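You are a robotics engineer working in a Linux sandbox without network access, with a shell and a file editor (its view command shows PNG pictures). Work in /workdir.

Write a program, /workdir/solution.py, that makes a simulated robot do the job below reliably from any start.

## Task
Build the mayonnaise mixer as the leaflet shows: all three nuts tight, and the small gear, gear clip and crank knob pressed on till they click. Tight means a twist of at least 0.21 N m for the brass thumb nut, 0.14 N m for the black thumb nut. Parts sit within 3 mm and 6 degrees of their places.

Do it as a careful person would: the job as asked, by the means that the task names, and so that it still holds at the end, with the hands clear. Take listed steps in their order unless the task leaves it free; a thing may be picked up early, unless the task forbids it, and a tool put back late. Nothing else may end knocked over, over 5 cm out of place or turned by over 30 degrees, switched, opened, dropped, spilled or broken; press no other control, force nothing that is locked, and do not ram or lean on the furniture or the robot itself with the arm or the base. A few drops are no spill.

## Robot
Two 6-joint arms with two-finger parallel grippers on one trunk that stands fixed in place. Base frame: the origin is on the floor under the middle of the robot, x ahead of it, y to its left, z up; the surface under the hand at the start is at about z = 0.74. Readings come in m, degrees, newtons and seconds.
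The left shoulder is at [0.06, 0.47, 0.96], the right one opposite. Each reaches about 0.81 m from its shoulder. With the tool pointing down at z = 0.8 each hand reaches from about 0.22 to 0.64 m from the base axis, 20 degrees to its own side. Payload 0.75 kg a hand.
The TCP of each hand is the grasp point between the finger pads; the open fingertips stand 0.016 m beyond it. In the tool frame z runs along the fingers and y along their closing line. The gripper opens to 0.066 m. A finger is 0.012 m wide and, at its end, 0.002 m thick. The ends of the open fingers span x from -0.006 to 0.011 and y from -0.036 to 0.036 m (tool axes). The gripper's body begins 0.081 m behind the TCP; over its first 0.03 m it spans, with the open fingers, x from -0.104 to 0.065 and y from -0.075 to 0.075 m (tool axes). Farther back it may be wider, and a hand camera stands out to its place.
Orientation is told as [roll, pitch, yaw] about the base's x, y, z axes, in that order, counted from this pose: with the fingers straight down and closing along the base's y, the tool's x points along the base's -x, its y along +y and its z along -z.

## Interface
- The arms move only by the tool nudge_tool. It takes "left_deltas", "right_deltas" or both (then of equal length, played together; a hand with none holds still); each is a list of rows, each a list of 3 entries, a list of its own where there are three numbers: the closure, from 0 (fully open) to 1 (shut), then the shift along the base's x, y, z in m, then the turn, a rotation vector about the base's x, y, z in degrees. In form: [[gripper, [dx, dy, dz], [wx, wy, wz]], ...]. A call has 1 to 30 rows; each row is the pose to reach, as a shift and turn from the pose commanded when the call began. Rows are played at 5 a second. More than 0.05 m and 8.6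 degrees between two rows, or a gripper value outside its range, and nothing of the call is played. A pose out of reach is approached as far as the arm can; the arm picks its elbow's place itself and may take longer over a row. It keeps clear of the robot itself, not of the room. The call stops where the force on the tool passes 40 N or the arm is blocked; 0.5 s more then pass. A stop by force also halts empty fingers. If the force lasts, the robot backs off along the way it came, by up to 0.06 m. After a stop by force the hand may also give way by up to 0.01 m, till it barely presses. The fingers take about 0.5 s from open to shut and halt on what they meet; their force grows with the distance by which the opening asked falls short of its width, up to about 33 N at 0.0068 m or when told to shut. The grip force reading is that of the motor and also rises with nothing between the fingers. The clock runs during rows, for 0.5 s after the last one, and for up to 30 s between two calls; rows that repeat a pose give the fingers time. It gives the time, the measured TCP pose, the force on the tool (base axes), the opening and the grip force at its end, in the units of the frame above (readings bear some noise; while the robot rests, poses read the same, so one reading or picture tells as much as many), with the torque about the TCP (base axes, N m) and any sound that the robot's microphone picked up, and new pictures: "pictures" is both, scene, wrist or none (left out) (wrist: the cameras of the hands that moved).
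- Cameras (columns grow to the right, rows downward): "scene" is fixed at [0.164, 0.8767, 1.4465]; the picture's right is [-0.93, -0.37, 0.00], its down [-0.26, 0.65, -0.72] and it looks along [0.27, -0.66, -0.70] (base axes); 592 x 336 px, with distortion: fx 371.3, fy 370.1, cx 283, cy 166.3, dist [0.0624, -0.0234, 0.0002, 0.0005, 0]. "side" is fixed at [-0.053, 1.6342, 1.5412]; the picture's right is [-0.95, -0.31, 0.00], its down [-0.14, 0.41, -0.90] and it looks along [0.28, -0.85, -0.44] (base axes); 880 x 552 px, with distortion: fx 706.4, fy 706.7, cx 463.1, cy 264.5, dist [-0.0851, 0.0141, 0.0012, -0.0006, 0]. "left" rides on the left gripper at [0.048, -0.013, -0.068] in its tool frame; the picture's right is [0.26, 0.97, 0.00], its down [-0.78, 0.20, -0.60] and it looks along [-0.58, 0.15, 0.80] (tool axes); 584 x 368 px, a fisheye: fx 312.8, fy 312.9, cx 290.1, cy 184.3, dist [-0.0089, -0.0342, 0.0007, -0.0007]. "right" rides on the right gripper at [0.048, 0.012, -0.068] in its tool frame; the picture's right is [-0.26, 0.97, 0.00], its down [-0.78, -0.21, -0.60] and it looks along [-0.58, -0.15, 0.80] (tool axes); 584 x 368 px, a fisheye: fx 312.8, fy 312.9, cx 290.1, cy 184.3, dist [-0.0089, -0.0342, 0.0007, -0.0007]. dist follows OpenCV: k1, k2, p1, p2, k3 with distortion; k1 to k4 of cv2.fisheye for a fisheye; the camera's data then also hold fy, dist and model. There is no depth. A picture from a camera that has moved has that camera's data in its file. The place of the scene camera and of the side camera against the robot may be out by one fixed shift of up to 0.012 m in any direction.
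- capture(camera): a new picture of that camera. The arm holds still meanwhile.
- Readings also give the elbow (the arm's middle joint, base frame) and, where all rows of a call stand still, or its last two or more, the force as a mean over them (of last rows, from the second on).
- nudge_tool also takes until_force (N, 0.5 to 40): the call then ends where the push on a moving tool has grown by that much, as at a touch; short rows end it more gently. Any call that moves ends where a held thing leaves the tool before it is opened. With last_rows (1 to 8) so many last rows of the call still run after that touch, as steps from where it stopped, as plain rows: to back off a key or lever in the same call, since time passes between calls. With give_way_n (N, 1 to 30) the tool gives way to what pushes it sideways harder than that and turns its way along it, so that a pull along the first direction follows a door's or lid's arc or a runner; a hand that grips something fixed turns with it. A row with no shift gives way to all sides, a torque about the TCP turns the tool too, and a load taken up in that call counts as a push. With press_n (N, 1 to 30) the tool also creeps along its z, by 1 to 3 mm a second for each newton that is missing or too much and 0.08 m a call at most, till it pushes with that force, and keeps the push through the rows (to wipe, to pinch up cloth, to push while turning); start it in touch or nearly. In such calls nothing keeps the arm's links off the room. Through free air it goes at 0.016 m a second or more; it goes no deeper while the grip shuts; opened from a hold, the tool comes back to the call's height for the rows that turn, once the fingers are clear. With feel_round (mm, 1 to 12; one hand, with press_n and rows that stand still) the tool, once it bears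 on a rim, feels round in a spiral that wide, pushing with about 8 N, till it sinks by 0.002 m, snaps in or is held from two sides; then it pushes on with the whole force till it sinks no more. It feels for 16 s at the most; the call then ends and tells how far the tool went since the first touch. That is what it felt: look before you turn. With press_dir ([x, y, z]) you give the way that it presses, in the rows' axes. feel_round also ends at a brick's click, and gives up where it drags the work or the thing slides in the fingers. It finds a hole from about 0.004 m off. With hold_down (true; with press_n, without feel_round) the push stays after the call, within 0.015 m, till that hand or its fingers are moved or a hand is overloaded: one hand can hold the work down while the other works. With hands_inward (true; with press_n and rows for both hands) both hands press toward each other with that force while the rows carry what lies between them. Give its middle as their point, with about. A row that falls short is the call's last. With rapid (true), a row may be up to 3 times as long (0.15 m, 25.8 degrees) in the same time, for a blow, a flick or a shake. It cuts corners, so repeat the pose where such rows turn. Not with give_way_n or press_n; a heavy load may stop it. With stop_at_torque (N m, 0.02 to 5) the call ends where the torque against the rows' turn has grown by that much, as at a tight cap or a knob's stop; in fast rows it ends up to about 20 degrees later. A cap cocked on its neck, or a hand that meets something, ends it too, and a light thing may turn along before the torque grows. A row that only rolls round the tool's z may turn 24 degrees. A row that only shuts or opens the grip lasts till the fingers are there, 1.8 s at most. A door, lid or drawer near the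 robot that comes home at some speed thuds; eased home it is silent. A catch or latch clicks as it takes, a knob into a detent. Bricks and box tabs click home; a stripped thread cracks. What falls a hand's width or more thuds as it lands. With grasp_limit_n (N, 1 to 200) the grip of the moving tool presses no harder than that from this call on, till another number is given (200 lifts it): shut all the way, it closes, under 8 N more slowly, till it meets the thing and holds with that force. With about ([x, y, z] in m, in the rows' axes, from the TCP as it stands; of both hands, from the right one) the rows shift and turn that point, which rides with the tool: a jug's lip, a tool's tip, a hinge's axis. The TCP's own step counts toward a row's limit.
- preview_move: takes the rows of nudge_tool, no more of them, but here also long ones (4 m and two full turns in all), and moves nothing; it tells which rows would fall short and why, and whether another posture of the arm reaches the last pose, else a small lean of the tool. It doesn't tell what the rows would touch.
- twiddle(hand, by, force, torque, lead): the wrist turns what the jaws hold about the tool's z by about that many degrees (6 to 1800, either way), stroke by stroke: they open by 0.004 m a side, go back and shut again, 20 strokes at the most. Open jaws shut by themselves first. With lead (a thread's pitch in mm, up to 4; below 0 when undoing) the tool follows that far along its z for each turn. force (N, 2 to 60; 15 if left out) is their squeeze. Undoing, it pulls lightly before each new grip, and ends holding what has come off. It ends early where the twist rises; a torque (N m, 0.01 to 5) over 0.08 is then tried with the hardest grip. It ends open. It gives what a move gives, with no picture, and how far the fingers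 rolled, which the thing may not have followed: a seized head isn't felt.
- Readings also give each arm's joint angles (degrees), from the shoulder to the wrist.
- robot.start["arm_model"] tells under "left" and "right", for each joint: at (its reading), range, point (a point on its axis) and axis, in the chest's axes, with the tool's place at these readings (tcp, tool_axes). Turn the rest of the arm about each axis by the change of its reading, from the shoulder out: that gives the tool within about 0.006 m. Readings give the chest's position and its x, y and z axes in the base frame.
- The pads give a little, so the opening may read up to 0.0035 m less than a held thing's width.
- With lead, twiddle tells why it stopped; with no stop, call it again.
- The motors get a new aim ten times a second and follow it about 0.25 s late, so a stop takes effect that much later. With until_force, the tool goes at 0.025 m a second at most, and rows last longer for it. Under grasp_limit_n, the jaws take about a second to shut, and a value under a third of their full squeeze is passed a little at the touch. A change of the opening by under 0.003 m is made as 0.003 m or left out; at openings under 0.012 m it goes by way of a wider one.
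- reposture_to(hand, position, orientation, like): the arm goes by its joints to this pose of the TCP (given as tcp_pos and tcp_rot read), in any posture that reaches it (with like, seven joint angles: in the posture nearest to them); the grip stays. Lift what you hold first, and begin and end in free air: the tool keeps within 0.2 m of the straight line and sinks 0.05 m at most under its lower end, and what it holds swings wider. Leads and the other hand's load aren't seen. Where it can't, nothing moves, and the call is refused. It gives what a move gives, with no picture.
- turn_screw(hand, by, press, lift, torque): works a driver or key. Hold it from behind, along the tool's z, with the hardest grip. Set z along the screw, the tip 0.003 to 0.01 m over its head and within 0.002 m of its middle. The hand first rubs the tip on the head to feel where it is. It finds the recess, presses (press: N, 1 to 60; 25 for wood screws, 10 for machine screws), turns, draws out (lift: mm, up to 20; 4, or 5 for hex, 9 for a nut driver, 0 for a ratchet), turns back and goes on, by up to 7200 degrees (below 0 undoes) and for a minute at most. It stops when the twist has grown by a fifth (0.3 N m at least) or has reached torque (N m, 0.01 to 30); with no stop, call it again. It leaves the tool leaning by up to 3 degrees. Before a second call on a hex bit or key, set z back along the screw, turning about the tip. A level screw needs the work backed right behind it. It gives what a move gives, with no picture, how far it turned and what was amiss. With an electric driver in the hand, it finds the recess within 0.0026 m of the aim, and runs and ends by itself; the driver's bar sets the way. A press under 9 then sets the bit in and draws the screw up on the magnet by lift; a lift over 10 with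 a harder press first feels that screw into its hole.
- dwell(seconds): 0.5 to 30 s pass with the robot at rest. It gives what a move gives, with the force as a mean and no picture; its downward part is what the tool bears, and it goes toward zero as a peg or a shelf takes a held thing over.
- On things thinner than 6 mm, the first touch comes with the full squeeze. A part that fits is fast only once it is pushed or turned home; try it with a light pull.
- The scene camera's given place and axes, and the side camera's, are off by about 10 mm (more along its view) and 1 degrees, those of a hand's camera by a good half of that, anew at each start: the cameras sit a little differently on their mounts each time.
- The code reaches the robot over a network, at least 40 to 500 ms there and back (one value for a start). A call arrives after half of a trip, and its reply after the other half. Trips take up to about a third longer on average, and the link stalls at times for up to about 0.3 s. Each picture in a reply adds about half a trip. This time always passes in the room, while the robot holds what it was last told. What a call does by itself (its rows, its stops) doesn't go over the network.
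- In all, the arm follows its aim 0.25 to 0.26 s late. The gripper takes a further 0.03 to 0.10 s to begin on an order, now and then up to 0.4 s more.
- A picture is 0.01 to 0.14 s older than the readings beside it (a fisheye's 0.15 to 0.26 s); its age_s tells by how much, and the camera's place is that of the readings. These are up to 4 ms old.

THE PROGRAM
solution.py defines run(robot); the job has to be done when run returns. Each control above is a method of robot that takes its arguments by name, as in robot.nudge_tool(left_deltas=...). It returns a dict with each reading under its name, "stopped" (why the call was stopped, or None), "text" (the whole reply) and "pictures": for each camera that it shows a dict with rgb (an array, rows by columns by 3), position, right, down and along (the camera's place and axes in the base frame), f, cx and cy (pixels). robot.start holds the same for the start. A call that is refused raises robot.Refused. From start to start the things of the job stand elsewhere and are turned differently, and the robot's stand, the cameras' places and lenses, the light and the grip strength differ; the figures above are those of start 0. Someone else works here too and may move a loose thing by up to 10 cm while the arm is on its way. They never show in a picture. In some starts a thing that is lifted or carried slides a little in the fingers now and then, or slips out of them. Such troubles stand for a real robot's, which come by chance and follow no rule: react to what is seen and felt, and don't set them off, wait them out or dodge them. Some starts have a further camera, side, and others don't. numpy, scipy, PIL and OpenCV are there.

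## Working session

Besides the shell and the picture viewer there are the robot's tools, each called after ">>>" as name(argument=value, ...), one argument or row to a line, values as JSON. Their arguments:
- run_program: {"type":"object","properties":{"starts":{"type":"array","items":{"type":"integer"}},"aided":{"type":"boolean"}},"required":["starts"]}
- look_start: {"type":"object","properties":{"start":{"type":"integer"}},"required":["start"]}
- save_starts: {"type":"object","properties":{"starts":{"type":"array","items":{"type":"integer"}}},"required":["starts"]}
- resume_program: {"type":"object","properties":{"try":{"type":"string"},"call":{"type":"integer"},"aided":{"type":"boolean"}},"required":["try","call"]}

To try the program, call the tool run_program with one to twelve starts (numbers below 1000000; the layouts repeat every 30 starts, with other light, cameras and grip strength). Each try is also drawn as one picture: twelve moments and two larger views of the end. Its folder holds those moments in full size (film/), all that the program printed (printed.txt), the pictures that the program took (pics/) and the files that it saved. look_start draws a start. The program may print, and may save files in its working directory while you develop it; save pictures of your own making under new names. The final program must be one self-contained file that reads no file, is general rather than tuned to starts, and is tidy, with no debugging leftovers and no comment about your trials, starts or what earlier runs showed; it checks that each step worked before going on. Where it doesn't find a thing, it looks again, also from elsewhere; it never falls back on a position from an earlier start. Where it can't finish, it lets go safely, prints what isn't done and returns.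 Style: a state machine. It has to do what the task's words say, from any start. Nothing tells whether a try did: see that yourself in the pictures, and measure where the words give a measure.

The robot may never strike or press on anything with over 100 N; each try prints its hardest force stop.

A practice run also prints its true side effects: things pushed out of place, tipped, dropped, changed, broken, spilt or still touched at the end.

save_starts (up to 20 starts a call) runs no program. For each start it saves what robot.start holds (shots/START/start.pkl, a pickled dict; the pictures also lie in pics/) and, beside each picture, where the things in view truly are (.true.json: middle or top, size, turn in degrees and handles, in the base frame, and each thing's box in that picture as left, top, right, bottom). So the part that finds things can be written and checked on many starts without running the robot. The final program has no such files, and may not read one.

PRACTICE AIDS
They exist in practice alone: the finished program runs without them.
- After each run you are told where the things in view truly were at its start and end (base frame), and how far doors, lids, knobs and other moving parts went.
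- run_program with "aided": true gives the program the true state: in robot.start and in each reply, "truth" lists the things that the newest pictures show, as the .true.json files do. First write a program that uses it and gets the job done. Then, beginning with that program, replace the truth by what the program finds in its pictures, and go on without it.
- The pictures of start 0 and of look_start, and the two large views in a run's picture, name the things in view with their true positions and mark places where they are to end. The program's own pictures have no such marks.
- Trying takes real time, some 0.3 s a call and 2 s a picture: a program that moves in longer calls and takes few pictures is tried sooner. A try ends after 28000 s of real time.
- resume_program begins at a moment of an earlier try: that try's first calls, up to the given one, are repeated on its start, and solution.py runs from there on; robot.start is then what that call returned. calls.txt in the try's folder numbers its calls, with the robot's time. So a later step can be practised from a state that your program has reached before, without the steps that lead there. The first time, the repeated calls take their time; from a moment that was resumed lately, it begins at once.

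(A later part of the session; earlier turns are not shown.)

```bash
cd /workdir && ls && wc -l src/* && cat src/80_assembly.py | head -330
```

```text
dev
held.pkl
old
pics
runs
shots
solution.py
src
start0
v
   113 src/10_geometry.py
   324 src/20_vision.py
    80 src/30_shapes.py
   165 src/35_parts.py
   223 src/40_arm.py
   173 src/50_planning.py
    98 src/60_calibration.py
   294 src/65_finding.py
   189 src/70_handling.py
   781 src/80_assembly.py
  2440 total
# ----------------------------------------------------------------------------
# The job, as a state machine: each state is a method that gives the next one.
# ----------------------------------------------------------------------------
PITCH, THREAD = 1.25, 7.5    # of the nuts: how far they sink in a turn, and in all
FREE_TURN = 2070    # the degrees that a nut turns before it comes near its seat
TIGHT = {'brass nut': 0.21, 'black nut': 0.14}    # N m
SEARCH_ORDER = (('deck', 'large gear', 'collar', 'middle gear'), ('lemon dripper', 'oil dripper', 'knob', 'brass nut'),
                ('jar',), ('beater',), ('small gear', 'black nut', 'needle', 'clip'))
MOST_SETBACKS = 14    # for one thing
EASY_REACH, HARD_REACH = 648.0, 705.0    # from a shoulder, as seen from above
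MOST_PULL = 38.0    # how far the base may be drawn from where it stood


@dataclass(eq=False)
class Thing:
    """One of the kit's parts, and its step in the leaflet."""
    part: Part
    parent: object    # the thing that it sits on
    seat: np.ndarray    # its pose on that thing
    depth: float    # how far it slides on or in
    rise: float    # how far over its seat it is clear of everything
    joint: str
    pose: np.ndarray = None    # None while it is in a hand or hasn't been found
    placed: bool = False
    fast: bool = False
    done: bool = False
    turned: float = 0.0
    stops: float = 0.0    # how often the twist has ended a stroke
    fell: bool = False
    setbacks: int = 0
    searches: int = 0
    tries: int = 0    # how often it was to be taken from where it is
    stopovers: int = 0
    misfits: int = 0    # how often it didn't go on
    doubts: int = 0    # how often it was found wanting in its place
    missed_at: tuple = ()    # the spots where it was looked for in vain
    missed_by: tuple = ()    # the tool poses in which the fingers failed to take it

    @property
    def place(self):
        return self.parent.pose @ self.seat

    @property
    def middle(self):
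        return apply(self.pose, self.part.middle)

    @property
    def tilts(self):
        return tuple(sorted({*self.part.tilts, *(self.part.tumbles if self.fell or len(self.missed_at) + self.searches > 2 else ())}))


def kit():
    """The things in the order of the leaflet's steps."""
    def thing(name, parent, at, depth, joint='rest', rise=0):
        things.append(Thing(PARTS[name], parent, pose(at), depth, max(depth, rise) + 12, joint))
        return things[-1]
    base = Thing(PARTS['base'], None, None, 0, 0, 'rest', np.eye(4), placed=True, fast=True, done=True)
    things = [base]
    jar = thing('jar', base, (0, 0, BASE_TOP), 5)
    thing('beater', jar, (0, 0, 5), 20.5)
    thing('collar', jar, (0, 0, 68), 7)
    deck = thing('deck', base, (0, 0, POST_TOP), 23)
    for at in POSTS[:2]:
        thing('brass nut', base, (*at, POST_TOP + 10), 11.1, 'screw')
    thing('small gear', deck, (0, 0, 10), 16, 'press')
    thing('middle gear', deck, (33.1, 0, 10), 18)
    thing('clip', deck, (33.1, 0, 20), 8, 'press')
    crank = thing('large gear', deck, (93.8, 0, 10), 32)
    thing('black nut', deck, (93.8, 0, 32), 10, 'screw')
    thing('knob', crank, (*CRANK_PIN, 10), 12.5, 'press')
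    cups = [thing(name, deck, (-28, y, -1.3), 11.1) for name, y in (('oil dripper', 24), ('lemon dripper', -24))]
    for cup in cups:
        thing('needle', cup, (0, 0, 10), 14, rise=40)
    return things


def thread_height(nut):
    return nut.place[2, 3] + max(THREAD - PITCH * nut.turned / 360, 0)


class Scene:
    """What is known of the table, and the looking that keeps it known."""

    def __init__(self, robot):
        origin = find_mixer(robot)
        self.hands = [Hand(robot, name, origin) for name in SIDE]
        self.hand = self.hands[1]
        self.things = kit()
        self.base, self.deck, self.crank, self.knob = map(self.named, ('base', 'deck', 'large gear', 'knob'))
        self.clutter = upright(ROOM_FOR_PARTS, ROOM_FOR_LEAFLET)
        self.home = self.base.middle    # where the base stood at first
        self.slid = np.zeros(3)    # how far it has been drawn since the tray was last seen
        self.mixer_lost = False

    def named(self, name):
        return next(thing for thing in self.things if thing.part.name == name)

    def missing(self):
        return [thing for thing in self.things if thing.pose is None]

    def shapes(self, *but):
        return [(thing.part.shape, thing.pose) for thing in self.things if thing.pose is not None and thing not in but]

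    def hiders(self, *but):
        return upright(*STANDS) + self.shapes(*but)

    def obstacles(self, *but):
        robot = pose(np.mean([hand.errors[:3] - hand.shoulder for hand in self.hands], 0))
        return upright(*SURFACES) + [(ROBOT_PLATE, robot)] + self.clutter + self.hiders(*but)

    def neighbours(self, thing, within):
        """The loose things next to one, the nearest first."""
        gaps = {other: distances(apply(other.pose, other.part.shape.skin), [(thing.part.shape, thing.pose)], within).min()
                for other in self.things if other is not thing and other.pose is not None and not other.placed}
        return sorted((other for other in gaps if gaps[other] < within), key=gaps.get)

    def use(self, hand):
        """Makes room for that hand."""
        if self.hand is not hand:
            park(self.hand, self.obstacles())
        self.hand = hand

    def look_at(self, at, distance, count=1, steepness=0.85, but=None):
        """Pictures of a spot from several sides, as near to that distance as a hand can get."""
        obstacles, hiders = self.obstacles(), self.hiders(but)
        for further in (0, 45, 105, 180):
            for hand in sorted(self.hands, key=lambda hand: norm(hand.errors[:2] - at[:2]) - 120 * (hand is self.hand)):
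                q, sides = lookouts(hand, at, distance + further, obstacles)
                if len(q) < 20:
                    continue
                self.use(hand)
                hidden = np.any([shape.hides(apply(inv(T), at + 200 * sides), apply(inv(T), at)) for shape, T in hiders], 0)
                views, cost = [], 5 * np.abs(sides[:, 2] - steepness) + 4 * hidden
                for _ in range(count):
                    choice = np.argmin(cost + 0.3 * effort(hand, q))
                    views.append(look_from(hand, q[choice], obstacles))
                    cost += 3 * np.maximum(0, 1 - angle(sides, sides[choice]) / 45)
                return views
        return []

    def look_over(self, xs, ys, distance, steepness):
        """Pictures of the table at a grid of spots, from well above what may lie there."""
        known, self.clutter = self.clutter, self.clutter + upright(ROOM_FOR_PARTS)
        try:
            return [view for k, y in enumerate(ys[::-SIDE[self.hand.name]]) for x in xs[::(-1) ** k]
                    for view in self.look_at(np.array([x, y, 0]), distance, steepness=steepness)]
        finally:
            self.clutter = known

    def find(self, charts, things, taken=()):
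        """Gives each of the things the best fit in the charts that no other thing has a better claim to, and that
        is clear of the shapes that are taken. A weak fit has to wait for a second search, among fewer spots."""
        for names, least in product(SEARCH_ORDER, (0.4, 0.2)):
            wanted, claims = [thing for thing in things if thing.part.name in names and thing.pose is None], []
            for part, thing in {thing.part: thing for thing in wanted}.items():
                count = sum(other.part is part for other in wanted) + len(thing.missed_at)
                for fit in (fit for chart in charts for fit in search_chart(chart, part, count, self.hiders() + self.clutter, thing.tilts)):
                    doubts = sum(norm(apply(fit.pose, part.middle) - at) < 25 for at in thing.missed_at)
                    doubts += 2 * overlaps(part, fit.pose, self.clutter) + 0.5 * (off_tray(apply(fit.pose, part.middle)) > 70)
                    claims.append((fit.score * 0.7 ** doubts, part, rested(part, fit.pose, self.shapes())))
            for score, part, T in sorted(claims, key=lambda claim: -claim[0]):
                thing = next((thing for thing in wanted if thing.part is part and thing.pose is None), None)
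                note('claim', part.name, score, apply(T, part.middle), bool(thing)) if score > least and not overlaps(part, T, [*taken, *self.shapes()]) else 0
                if thing and score > least and not overlaps(part, T, [*taken, *self.shapes()]):
                    thing.pose = T

    def search(self, things, around=None):
        """Looks for the things round a spot, or over the whole table."""
        if around is None:
            views = self.look_over((-125, 0, 140), np.linspace(-520, 580, 9), 250, (0.95, 0.85, 0.75)[things[0].searches % 3])
            low, high = (-215, -680), (340, 760)
        else:
            x, y, _ = around
            views = self.look_over((x - 55, x + 55), (y - 60, y + 60), 230, 1.0)
            low, high = (max(x - 170, -215), y - 170), (x + 170, y + 170)
        charts = [Chart(views, low, high, self.shapes(), height=height) for height in (9, 58)]
        if things[0].fell and self.deck.placed:
            charts.append(Chart(views, (-130, -160), (150, 160), self.shapes(), DECK_TOP))
        self.find(charts, things, [(cup.part.shape, cup.place) for cup in self.things if 'dripper' in cup.part.name and self.deck.placed])

    def spot(self, thing, views, least=0.33):
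        """Looks for a loose thing close to where it was last seen. False if it isn't there."""
        part, others = thing.part, self.hiders(thing)
        fit = best_fit(views, part, [(1.0, thing.pose)] + search_near(views, part, thing.middle, 14, others, thing.tilts), others)
        note('spot', part.name, fit.score, fit.count, apply(fit.pose, part.middle) - thing.middle, angle(fit.pose[:3, 2], Z), above_ground(part, fit.pose, others))
        if fit.score > least:
            thing.pose = rested(part, fit.pose, others)
        return fit.score > least

    def in_place(self, thing, views):
        """The fit of a thing that has been put in its place. A needle may lean any way in its dripper, and the knob
        may have turned the crank."""
        guesses = [thing.pose]
        if thing.part.name == 'needle':
            guesses += list(thing.place @ spin(2, np.arange(0, 360, 60)) @ spin(1, 3.5))
        if thing is self.knob:
            guesses += list(self.crank.pose @ spin(2, np.arange(-24, 25, 6)) @ thing.seat)
        fit = max((refit(views, thing.part, T, self.hiders(thing), 2.5, 3) for T in guesses), key=lambda fit: fit.score)
        if thing is self.knob and fit.score > 0.4:
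            self.turn_crank(apply(fit.pose, thing.part.middle))
        return fit

    def move_mixer(self, step):
        for thing in self.things:
            if thing.placed:
                thing.pose = step @ thing.pose

    def follow_mixer(self, views):
        """Allows for a slip of the base on the tray; the deck shows it best once it is on. False if it isn't seen."""
        root = self.deck if self.deck.done else self.base
        shape, others = root.part.shape, self.hiders(root)

        def best(starts, reach):
            fits = [fit_shape(views, shape, T, [4, 4, 1.5, 0.2, 0.2, 1.5], reach, others) for T in starts]
            return max(fits, key=lambda fit: fit.score)
        fit = max(best([root.pose], 8), best([root.pose], 18), key=lambda fit: fit.score)
        if fit.score < 0.65:
            x, y, way = grid((-10, 0, 10), (-10, 0, 10), np.arange(-15, 16, 5))
            fit = best([fit.pose, best(root.pose @ shift(x, y) @ spin(2, way), 14).pose], 8)
        note('mixer', fit.score, fit.count, twist(fit.pose, root.pose), 'base', self.base.pose[:2, 3], heading(self.base.pose[:3, 0]))
        if fit.score < 0.5 or fit.count < 130:
            return False
        step = levelled(fit.pose) @ inv(levelled(root.pose))
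        if np.linalg.norm(apply(step, BASE.skin) - BASE.skin, axis=1).max() > 1.8:
            self.move_mixer(step)
        for view in views:
            view.pose = root.pose @ inv(fit.pose) @ view.pose
        return True

    def follow_tray(self, views):
        """Allows for the tray having slid along with the base. False if it isn't seen."""
        fits = [fit_shape(views, TRAY, pose(share * self.slid), [8, 8, 1.5, 0.2, 0.2, 2], 14, self.shapes()) for share in np.linspace(0, 1, 5)]
        fit = max(fits, key=lambda fit: fit.score)
        note('tray', fit.score, fit.count, twist(fit.pose, np.eye(4)), self.slid)
        if fit.score > 0.4:
            self.move_tray(levelled(fit.pose))
        return fit.score > 0.4

    def move_tray(self, step):
        """As places are told from the tray, it is all else that shifts."""
        back = inv(step)
        for hand in self.hands:
            hand.errors[:4] = *apply(back, hand.errors[:3]), hand.errors[3] + heading(back[:3, 0])
        for thing in self.things:
            if thing.pose is not None and (thing.placed or off_tray(thing.middle) > 0):
                thing.pose = back @ thing.pose
        self.clutter, self.home, self.slid = [(shape, back @ T) for shape, T in self.clutter], apply(back, self.home), np.zeros(3)

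    def follow_crank(self, views):
        """Sees where the crank's pin is while that is bare, as the large gear is free to turn."""
        gear, others = self.crank, self.hiders(self.crank)
        if gear.placed and not self.knob.placed:
            fit = turned_to_pin(views, gear.part, refit(views, gear.part, gear.pose, others).pose, others)
            note('crank', fit.score, heading(fit.pose[:3, 0]), heading(gear.pose[:3, 0]))
            if fit.score > 0.4:
                gear.pose = gear.pose @ spin(2, heading(fit.pose[:3, 0]) - heading(gear.pose[:3, 0]))

    def turn_crank(self, toward):
        """Allows for the crank's pin having gone round to that point. Gives the pin's shift."""
        before = self.knob.place[:3, 3]
        self.crank.pose = self.crank.pose @ spin(2, heading(apply(inv(self.crank.pose), toward)))
        return self.knob.place[:3, 3] - before

    def takes(self, thing, obstacles):
        """The holds that take the thing. One that is like a failed one costs more."""
        poses = thing.pose @ thing.part.spins
        tools = poses @ np.array([grip.pose for grip in thing.part.grips])[:, None]
        alike = sum((np.abs(tools[..., :3, 1] @ T[:3, 1]) > 0.92) & (tools[..., :3, 2] @ T[:3, 2] > 0.96) for T in thing.missed_by)
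        return holds(self.hands, thing.part, poses, LIFT, obstacles, 0.5, 1.5 * alike)

    def can_take(self, thing, obstacles):
        return min(hold.cost for hold in self.takes(thing, obstacles)) < 12

    def pull_steps(self):
        """The shifts of the base that there is room for, beginning with none. The tray goes along for half the way at least."""
        loose = np.vstack([apply(T, shape.skin) for shape, T in self.hiders(*(thing for thing in self.things if thing.placed))])
        steps = spin(2, np.arange(90, 271, 5))[:, None, :3, 0] * np.arange(4, 2 * MOST_PULL, 2)[:, None]
        gap = min(distances(loose, base_among(self.shapes()), 10).min() - 1, 9)
        room = np.array([[distances(loose - step / 2, base_among(self.shapes()), 10).min() > gap for step in row] for row in steps])
        near_home = np.linalg.norm(steps + self.base.middle - self.home, axis=2) < MOST_PULL
        return np.vstack([np.zeros(3), steps[np.cumprod(room, 1).astype(bool) & near_home]])

    def pull_for_crank(self):
        """The shift of the base that brings the crank's axle into easy reach. None if there is no need, or little to gain."""
        steps = self.pull_steps()
        axle = apply(self.base.pose, (*POSTS[2], 0)) + steps
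        far = np.min([np.linalg.norm(axle[:, :2] - hand.errors[:2], axis=1) for hand in self.hands], 0)
        cost = np.maximum(far, EASY_REACH) + 0.2 * np.linalg.norm(steps, axis=1)
        return steps[cost.argmin()] if cost[0] > max(cost.min() + 10, HARD_REACH) else None

    def pull_from(self, thing):
        """The shift of the base that leaves most room round a thing beside the tray. None if that is of no use."""
        steps = self.pull_steps()
        posts = apply(self.base.pose, [(*at, 0) for at in POSTS]) + steps[:, None]
        room = np.linalg.norm((posts - thing.middle)[..., :2], axis=2).min(1)
        return steps[room.argmax()] if off_tray(thing.middle) > 0 and room[0] < min(room.max() - 10, 120) else None


class Assembly:
    def __init__(self, robot):
        self.robot = robot
        self.scene = Scene(robot)
        self.step = self.scene.things[0]    # the thing whose turn it is
        self.thing = self.grip = self.taken = self.goal = None    # the thing in work, its grip, and where it comes from and goes to
        self.stopover = self.inspected = False
        self.mishaps = 0    # since the part in the hand was taken
        self.clicks = self.pulls = 0
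        self.pull = None    # the shift that the base is to make
        self.stroke = 0, 0    # on a nut: where it begins, and its length

    @property
    def hand(self):
        return self.scene.hand

    def run(self, state):
        while state:
            note('STATE', state.__name__, self.step.part.name)
            checkpoint((self, state.__name__), state.__name__)
            try:
                state = state()
            except (Trouble, self.robot.Refused) as trouble:
                print(f'Setback: {trouble}.')
                note('SETBACK', trouble)
                self.step.setbacks += 1
                over = self.step.setbacks - MOST_SETBACKS
                state = self.recover if over < 0 else self.give_up if over < 3 else None

    # Getting to know the arms and the table

    def get_ready(self):
```

```bash
cd /workdir && cat src/60_calibration.py src/65_finding.py
```

```text
# ----------------------------------------------------------------------------
# Finding the mixer, and measuring the arms against it.
# ----------------------------------------------------------------------------
TABLE_HEIGHT = 740.0
SIGHTING_NOISE = np.diag(np.square([0.3, 0.3, 0.3, 0.06, 0.06, 0.06]))


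def teal_middle(view, height):
    """The middle of the largest teal patch, taken to lie at that height."""
    r, g, b = np.moveaxis(view.smooth, 2, 0)
    teal = (g > 1.35 * r + 8) & (b > 1.25 * r + 6) & (b < 1.25 * g) & (g < 1.45 * b)
    count, labels, stats, _ = cv2.connectedComponentsWithStats(cv2.morphologyEx(teal.astype(np.uint8), cv2.MORPH_OPEN, np.ones((3, 3))))
    if count < 2 or stats[1:, 4].max() < 150:
        return None
    largest = view.at_height(np.argwhere(labels == 1 + stats[1:, 4].argmax())[:, ::-1], height)
    points = view.at_height(np.argwhere(labels > 0)[:, ::-1], height)
    points = points[np.linalg.norm(points - np.median(largest, 0), axis=1) < 190]
    return np.percentile(points, (4, 96), axis=0).mean(0)


def find_mixer(pictures):
    """The mixer's origin in the robot's frame, roughly: the median of where the pictures show it."""
    origins = []
    for view in map(View, pictures):
        middle = teal_middle(view, TABLE_HEIGHT - TABLE_TOP + BASE_TOP)
        if middle is not None:
            guess = pose(middle - (20, 0, BASE_TOP))
            found = slide_shape(view, FIXTURE, guess, 35)[1]
            origins.append(view.at_height(view.project(found[:3, 3]), guess[2, 3]))
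    if not origins:
        raise Trouble('the mixer base is nowhere to be seen')
    return np.median(origins, 0)


def measure_fingers(hand, view, wide):
    """The camera's mount as the fingers' edges show it, and the score of the fit."""
    placed, blockers = view.pose, view.blockers
    view.pose, view.blockers = hand.told_mount, []
    shape, known = blockers[0][0], hand.told_mount @ inv(hand.mount)
    starts = [known] + (list(shift(*grid((-7, 0, 7), (-7, 0, 7)))) if wide else [])
    fit = max((fit_shape([view], shape, np.eye(4), [5, 5, 5, 0.5, 0.5, 0.5], 14 if wide else 5, start=T) for T in starts),
              key=lambda f: f.score)
    view.pose, view.blockers = placed, blockers
    return fit.score, twist(inv(fit.pose) @ hand.told_mount, hand.told_mount)


def sight_mixer(hand, view, shape, others=(), wide=False):
    """Fits the fixed shape to the picture and tells the hand where its camera was. False if it isn't seen."""
    eye, tool = view.pose[:3, 3], hand.tool
    doubt = [30, 30, 30, 8, 8, 8] if wide else [3, 3, 3, 1, 1, 1]
    fit = fit_shape([view], shape, np.eye(4), doubt, 10 if wide else 4, others, pivot=eye)
    if wide and fit.score < 0.55:
        matches = [slide_shape(view, shape, turn(roll * tool[:3, 2] + pitch * tool[:3, 1], tool[:3, 3]), 75)
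                   for roll, pitch in zip(*grid(range(-12, 13, 3), (-4, 0, 4)))]
        fits = [fit_shape([view], shape, T, doubt, 10, pivot=eye) for _, T in sorted(matches, key=lambda m: -m[0])[:4]]
        fit = max(fits + [fit], key=lambda f: f.score)
    note('sight', fit.score, fit.count, twist(inv(fit.pose) @ view.pose, view.pose))
    if fit.score < 0.4 or fit.count < 80:
        return False
    hand.sightings.append((hand.reading, inv(fit.pose) @ view.pose, 4 * fit.spread + SIGHTING_NOISE))
    hand.learn()
    view.pose = inv(fit.pose) @ view.pose
    return True


def calibrate(hand, obstacles):
    """Looks at the base from postures that tell most about the arm's errors."""
    hand.sightings = []
    q = np.vstack([lookouts(hand, (10, 30 * SIDE[hand.name], 40), distance, obstacles, 38)[0] for distance in (230, 300, 380)])
    q = q[clearance(shift(z=-35) @ hand.tool_at(q), moving_points(hand), obstacles) > 34]
    q = q[::1 + len(q) // 400]
    slopes = np.array([np.column_stack([np.eye(6, 3), jacobian(a, hand.mount[:3, 3]), np.kron(np.eye(2), hand.tool_at(a)[:3, :3])]) for a in q])
    news = np.swapaxes(slopes, 1, 2) @ np.linalg.inv(2 * SIGHTING_NOISE) @ slopes
    known, fingers = np.diag(hand.doubt ** -2.0), []
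    for _ in range(18):
        gain = np.linalg.slogdet(known + news)[1]
        choice = np.argmax(gain - 0.45 * effort(hand, q))
        view = look_from(hand, q[choice], obstacles)
        fingers.append(measure_fingers(hand, view, wide=sum(score > 0.7 for score, _ in fingers) < 2))
        best = max(score for score, _ in fingers)
        if best > 0.55:
            hand.expected[9:] = np.median([error for score, error in fingers if score > best - 0.15], 0)
            hand.doubt[9:] = (0.4, 0.4, 0.4, 0.3, 0.3, 0.3)
            hand.learn()
        view = hand.view()
        if sight_mixer(hand, view, FIXTURE, wide=True):
            known = known + news[choice]
        note(hand.name, 'calibration', len(hand.sightings), fingers[-1][0], hand.errors)
        q, news = np.delete(q, choice, 0), np.delete(news, choice, 0)
        if len(hand.sightings) >= 10:
            return
    raise Trouble(f'the {hand.name} camera did not find the base often enough')


def park(hand, obstacles):
    travel(hand, np.array([-15.0 * SIDE[hand.name], -35, 105, 0, 95, 0]), obstacles)


# ----------------------------------------------------------------------------
# Finding the parts: their colours tell where to try, and their edges how they lie.
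# ----------------------------------------------------------------------------
CLOTH_TINT, TRAY_TINT = (0.42, -0.68), (0.22, -0.13)
DARK_PARTS = ('needle', 'clip', 'black nut')


def off_tray(at):
    return np.maximum(np.abs(at[..., 0] + 20) - 150, np.abs(at[..., 1]) - 400)


def base_among(others):
    return [pair for pair in others if pair[0] is BASE]


def on_base(at, others):
    """Which points are over the base, which is one of the (shape, pose) pairs."""
    return distances(at.reshape(-1, 3) * (1, 1, 0) + Z, base_among(others), 1.0).reshape(at.shape[:-1]) < 0


def ground_at(at, others=(), margin=0.0):
    """The height of the surface under a point."""
    return np.select([off_tray(at) > -margin, ~on_base(at, others), at[..., 2] < POST_TOP], [TABLE_TOP, 0.0, BASE_TOP], DECK_TOP)


def grounds(part, at, others):
    """The heights of the surfaces that the part may rest on about there. The deck has blocks under it."""
    return set(ground_at(at + 20 * np.array([X, Y, -X, -Y]), others)) | ({BLOCK_TOP} if part.name == 'deck' else set())


def above_ground(part, T, others):
    """How far the part is above what is under it. On the mixer it may rest at any height."""
    skin = apply(T, part.shape.skin)
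    if on_base(skin, others).any() and skin[:, 2].min() > BASE_TOP - 3:
        return 0.0
    height = (skin[:, 2] - ground_at(skin, margin=3.0)).min()
    return min(height, height - BLOCK_TOP * (part.name == 'deck'), key=abs)


def rested(part, T, others):
    """The pose set right where it is all but upright, or all but on its ground."""
    if angle(T[:3, 2], Z) < 4:
        T = swing(T[:3, 2], Z, apply(T, part.middle)) @ T
    height = above_ground(part, T, others)
    return shift(z=-height) @ T if -5 < height < 2 else T


def tint_of(colours, cast):
    logs = np.log(colours + 6.0)
    return logs[..., ::2] - logs[..., 1:2] - cast


def likeness(tints, tint):
    """From 0 to 1. A colour may be paler or deeper than told, but its hue has to fit. Grey may be bluish."""
    off, depth = tints - tint, norm(tint)
    if tint == GREY:
        off = off - 0.7 * np.minimum(off @ unit(TRAY_TINT), 0)[..., None] * unit(TRAY_TINT)
    along = off @ unit(tint)
    return np.exp(-0.5 * ((along / (0.055 + 0.3 * depth)) ** 2 + ((off ** 2).sum(-1) - along ** 2) / (0.055 + 0.07 * depth) ** 2))


def in_sight(view, points, others=()):
    ok = view.inside(view.project(points))
    ok[ok] = ~hidden_in(view, points[ok], others)
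    return ok


def stands_out(colours, white):
    """From 0 to 1: how much darker the colours are than the white round them."""
    return 1 - np.exp(-(np.maximum(np.log((white[..., 1] + 6) / (colours[..., 1] + 6)), 0) / 0.55) ** 2)


def colour_cast(views):
    """The tint that the white table has in these pictures."""
    spots = np.column_stack(grid(np.arange(-200, 160, 10), np.arange(-560, 560, 10), [TABLE_TOP]))
    spots = spots[off_tray(spots) > 15]
    colours = np.concatenate([view.sample(view.project(spots)[None])[0][in_sight(view, spots)] for view in views])
    return np.median(tint_of(colours, 0), 0)


class Chart:
    """What several pictures show at each spot at some height over the surfaces that are under a level."""
    STEP = 2.5

    def __init__(self, views, low, high, others, level=0.0, height=9.0):
        self.views, self.raised = views, height > 20
        self.spots = np.stack(np.meshgrid(*(np.arange(a, b, self.STEP) for a, b in zip(low, high)), [level], indexing='ij'), -1)[:, :, 0]
        self.spots[..., 2] = ground_at(self.spots, others) + height
        self.layers = []
        for view in views:
            way = view.pose[:3, 3] - self.spots
            weight = (250 * way[..., 2] / (way ** 2).sum(-1)) ** 4
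            seen = np.linalg.norm(way[..., :2], axis=-1) < 1.1 * way[..., 2]
            seen[seen] = in_sight(view, self.spots[seen], base_among(others))
            small = view.reduced(0.5)
            around = cv2.morphologyEx(small.smooth, cv2.MORPH_CLOSE, cv2.getStructuringElement(cv2.MORPH_ELLIPSE, (17, 17)))
            here, around = (small.sample(small.project(self.spots), image)[seen] for image in (small.smooth, around))
            on_tray = off_tray(self.spots - way * self.spots[..., 2:] / way[..., 2:])[seen] < -3
            self.layers.append((seen, weight[seen], tint_of(here, view.cast), np.maximum(stands_out(here, around), on_tray)))

    def share(self, tint):
        """For each spot, the share of the pictures that have that tint there. The bare table doesn't count as grey."""
        total, weights = np.zeros(self.spots.shape[:2]), np.full(self.spots.shape[:2], 0.03)
        for seen, weight, tints, not_table in self.layers:
            total[seen] += weight * likeness(tints, tint) * (not_table if tint == GREY else 1)
            weights[seen] += weight
        return total / weights

    def free(self, others, margin=4):
        """The spots that none of the (shape, pose) pairs covers."""
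        spots = self.spots.reshape(-1, 3)
        return np.all([distances(spots + up * Z, others, margin + 1) > margin for up in (-5, 7)], 0).reshape(self.spots.shape[:2])

    def blobs(self, part, count, others):
        """The spots that look most like the part's top. Shadows are grey too, so a grey spot has to stand out
        on all sides."""
        inner, outer = (np.linalg.norm((points - part.middle)[:, :2], axis=1) for points in (part.core, part.shape.skin))
        inner, outer = inner.min() - 3, outer.max()
        steps = np.arange(-int(outer / self.STEP) - 5, int(outer / self.STEP) + 6) * self.STEP
        offsets = np.stack(np.meshgrid(steps, steps), -1)
        out = np.abs(np.linalg.norm(offsets, axis=-1) - (inner + outer) / 2) - (outer - inner) / 2
        sectors = [(out > 4) & (out < 12) & (np.abs(wrap(heading(offsets) - way)) < 25) for way in range(0, 360, 30)]
        share = self.share(part.tint) * self.free(others)
        on, *beside = (cv2.filter2D(share, -1, area / area.sum()) for area in [out < 0] + sectors)
        heat = on - 0.8 * (np.max(beside, 0) if part.tint == GREY else np.mean(beside, 0))
        peaks = (heat == cv2.dilate(heat, np.ones((len(steps) * 2 // 3,) * 2))) & (heat > max(0.01, 0.15 * heat.max()))
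        return self.spots[peaks][np.argsort(-heat[peaks])[:count]]

    def outlines(self, part, count, others):
        """The spots where the outline of a part without a colour of its own matches best."""
        spots = self.spots[12::24, 12::24][self.free(others)[12::24, 12::24]]
        matches = [max(search_near(self.views, part, at, 32, others, (0,)), key=lambda match: match[0]) for at in spots]
        return [apply(T, part.middle) for _, T in sorted(matches, key=lambda match: -match[0])[:count]]

    def cloth(self, others):
        """The heap of cloth as a list of (shape, pose) pairs, empty if there is none."""
        cloth = (self.share(CLOTH_TINT) > 0.3) & self.free(others, 12)
        count, labels, stats, _ = cv2.connectedComponentsWithStats(cv2.morphologyEx(cloth.astype(np.uint8), cv2.MORPH_CLOSE, np.ones((5, 5))))
        if count < 2 or stats[1:, 4].max() * self.STEP ** 2 < 5000:
            return []
        spots = self.spots[labels == 1 + stats[1:, 4].argmax()]
        rim = spots[(spots @ spin(2, np.arange(0, 360, 20))[:, :3, 0].T).argmax(0)] - spots.mean(0)
        return upright(Shape().hull(spots.mean(0) + np.vstack([0.95 * rim - 9 * Z, 0.85 * rim + 15 * Z, 0.5 * rim + 55 * Z])))


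def attitudes(part, tilts, period):
    """The turns that the part may rest in, so close together that its outline moves by a few millimetres. On its
    side it lies on two teeth or wires."""
    phases = np.arange(0, period, min(period / 3, 5)) if period else np.zeros(1)
    return [spin(2, way) @ spin(1, tilt) @ spin(2, roll) for tilt in tilts
            for way in np.linspace(0, 360, max(1, int(np.sin(np.radians(tilt)) * part.size * 0.6)), endpoint=False)
            for roll in ([period / 2] if 45 < tilt < 135 else phases - way)]


def best_views(views, at, size, others, count=2):
    """The pictures that show most of what is round a spot, and from nearest."""
    points = at + size * np.column_stack(grid(*[(-0.5, 0, 0.5)] * 2, (0, 0.3)))
    worth = [in_sight(view, points, others).mean() ** 2 / norm(view.pose[:3, 3] - at) ** 2 for view in views]
    return [views[k] for k in np.argsort(worth)[::-1][:count]]


def rough_poses(views, part, at, radius, turns, others):
    """For each turn of a part that rests near a spot: how well its outline matches at best, and its pose then."""
    grain = 3.0 if part.size > 200 else 0.85
    coarse = [view.reduced(min(1.0, norm(view.pose[:3, 3] - at) / view.focal[0] / grain)) for view in views]
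    levels, others = grounds(part, at, others), in_the_way(views, part.shape, pose(at), others)
    steps = np.linspace(-radius, radius, 2 * int(radius / grain / 1.2) + 1)
    spots = np.column_stack([*grid(at[0] + steps, at[1] + steps), np.zeros(len(steps) ** 2)])
    level = np.mean([apply(R, part.shape.edges[:, :3])[:, 2].mean() - apply(R, part.shape.skin)[:, 2].min() for R in turns[::5]])
    matches = []
    for ground in levels:
        spots[:, 2] = ground + level
        slides = [view.project(spots) - view.project(spots[len(spots) // 2]) for view in coarse]
        reaches = [int(np.abs(slide).max()) + 1 for slide in slides]
        cells = [tuple(np.round(slide + reach).astype(int).T[::-1]) for slide, reach in zip(slides, reaches)]
        for R in turns:
            lying = R @ pose(-part.middle)
            lying = shift(z=-level - apply(lying, part.shape.skin)[:, 2].min()) @ lying
            total, weight = np.zeros(len(spots)), 0.1
            for view, reach, cell in zip(coarse, reaches, cells):
                match, share = match_map(view, part.shape, pose(spots[len(spots) // 2]) @ lying, reach, others)
                total, weight = total + share * match[cell], weight + share
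            matches.append((total.max() / weight, pose(spots[total.argmax()]) @ lying))
    return matches


def refit(views, part, guess, others, off=2.0, tilt=3.0, reach=6.0):
    doubt = [off, off, off, tilt, tilt, tilt if part.period else 0.1]
    return fit_shape(views, part.shape, guess, doubt, reach, others, pivot=part.middle)


def colour_fits(views, part, T, others):
    """How much of the part at that pose has the part's colour. On the white table a dark part has to stand out."""
    points, middle, fits = apply(T, part.core), apply(T, part.middle), []
    for view in views:
        colours, around = (view.sample(view.project(p)[None])[0] for p in (points, middle + 22 * spin(2, np.arange(0, 360, 20))[:, :3, 0]))
        like = likeness(tint_of(colours, view.cast), part.tint)
        if part.name in DARK_PARTS and off_tray(middle) > 5:
            like *= stands_out(colours, np.percentile(around, 70, axis=0))
        fits += list(like[in_sight(view, points, others)])
    return float(np.mean(fits)) if fits else 0.0


def turned_to_pin(views, gear, T, others):
    """The large gear's fit, turned by whole teeth so that its pin is where the pictures show it: it has edges,
    and its top is not red."""
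    around = in_the_way(views, gear.shape, T, others) + [(Shape().tube(11.8, 10, 22).tube(4, 22, 32), T)]

    def evidence(T):
        top, total = apply(T, np.column_stack(grid(CRANK_PIN[0] + np.array([-1.5, 0, 1.5]), (-1.5, 0, 1.5), [22]))), 0.0
        for view in views:
            fit = fit_shape([view], PIN, T, [0.4] * 3 + [0.1] * 3, 2, around)
            red = np.clip(tint_of(view.sample(view.project(top)[None])[0], view.cast)[:, 0] - 0.2, 0, 0.5) * in_sight(view, top, around)
            total += (fit.score - 0.25) * fit.count / 90 - red.mean()
        return total
    poses = T @ spin(2, np.arange(0, 360, 11.25))
    return refit(views, gear, poses[np.argmax([evidence(pose) + 0.25 * (k == 0) for k, pose in enumerate(poses)])], others)


def grounded(views, part, fit, others):
    """A fit that has strayed from its ground counts less. It is also tried held to the ground, as pictures from
    straight above hardly tell the height."""
    fits, height = [fit], above_ground(part, fit.pose, others)
    if abs(height) > 3:
        T = shift(z=-height) @ fit.pose
        fits.append(fit_shape(views, part.shape, T, [3, 3, 0.1, 3, 3, 3], 6, others, pivot=part.middle, axes=T[:3, :3].T))
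    for fit in fits:
        fit.score *= np.exp(-(max(abs(above_ground(part, fit.pose, others)) - 3, 0) / 10) ** 2)
    return max(fits, key=lambda fit: fit.score)


def best_fit(views, part, matches, others, count=5):
    """Fits the best of the rough poses. Its score is then that of edges and colour together."""
    fits = []
    for _, T in sorted(matches, key=lambda match: -match[0])[:count]:
        near = best_views(views, apply(T, part.middle), 0.6 * part.size, others)
        fit = refit(near, part, T, others, 3.0, 7.0, 14.0 if part.size > 200 else 8.0)
        if part.name == 'large gear':
            fit = turned_to_pin(near, part, fit.pose, others)
        fit = grounded(near, part, fit, others)
        if part.tint:
            fit.score *= min(1.0, colour_fits(near, part, fit.pose, others) / 0.4)
        fits.append(fit)
    return max(fits, key=lambda fit: fit.score)


def search_near(views, part, at, radius, others, tilts):
    turns = attitudes(part, tilts, 11.25 if part.name == 'large gear' else part.period)
    return rough_poses(best_views(views, at, 0.6 * part.size, others), part, at, radius, turns, others)


def search_chart(chart, part, count, others, tilts):
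    """The part's likely fits in the chart, best first. The search ends once so many of them are beyond doubt."""
    fits = []
    if chart.raised:
        if part.name != 'needle':
            return fits
        tilts = (0,)
    things = [pair for pair in others if pair[0] not in STANDS]
    spots = list(chart.blobs(part, 8, things) if part.tint else chart.outlines(part, 5, things))
    if part.name == 'beater' and max(tilts) > 45:
        spots += list(chart.blobs(PARTS['clip'], 8, things))    # its hub looks much like the clip
    for at in spots:
        matches = search_near(chart.views, part, at, min(8 + 0.2 * part.size, 45), others, tilts)
        if part.size > 140:
            matches = search_near(chart.views, part, apply(max(matches, key=lambda match: match[0])[1], part.middle), 10, others, tilts)
        fits = apart(fits + [best_fit(chart.views, part, matches, others)], part)
        if part.tint != GREY and sum(fit.score > 0.45 for fit in fits) >= count:
            break
    return fits


def apart(fits, part):
    """The fits from best to worst, without those that overlap a better one."""
    kept = []
    for fit in sorted(fits, key=lambda fit: -fit.score):
        if not overlaps(part, fit.pose, [(part.shape, other.pose) for other in kept]):
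            kept.append(fit)
    return kept


def overlaps(part, T, others):
    return (distances(apply(T, part.core), others, 1.0) < -0.5).mean() > 0.15


def find_leaflet(views):
    """The leaflet's pose, or None if it isn't behind the tray."""
    spots = np.column_stack(grid((195, 245, 295), np.arange(-300, 40, 50), [30]))
    matches = [match for at in spots for match in rough_poses(best_views(views, at, 100, ()), LEAFLET, at, 28, spin(2, np.arange(-20, 21, 4)), ())]
    fit = best_fit(views, LEAFLET, matches, ())
    note('leaflet', fit.score, fit.pose[:3, 3], heading(fit.pose[:3, 0]))
    return fit.pose if fit.score > 0.3 else None
```

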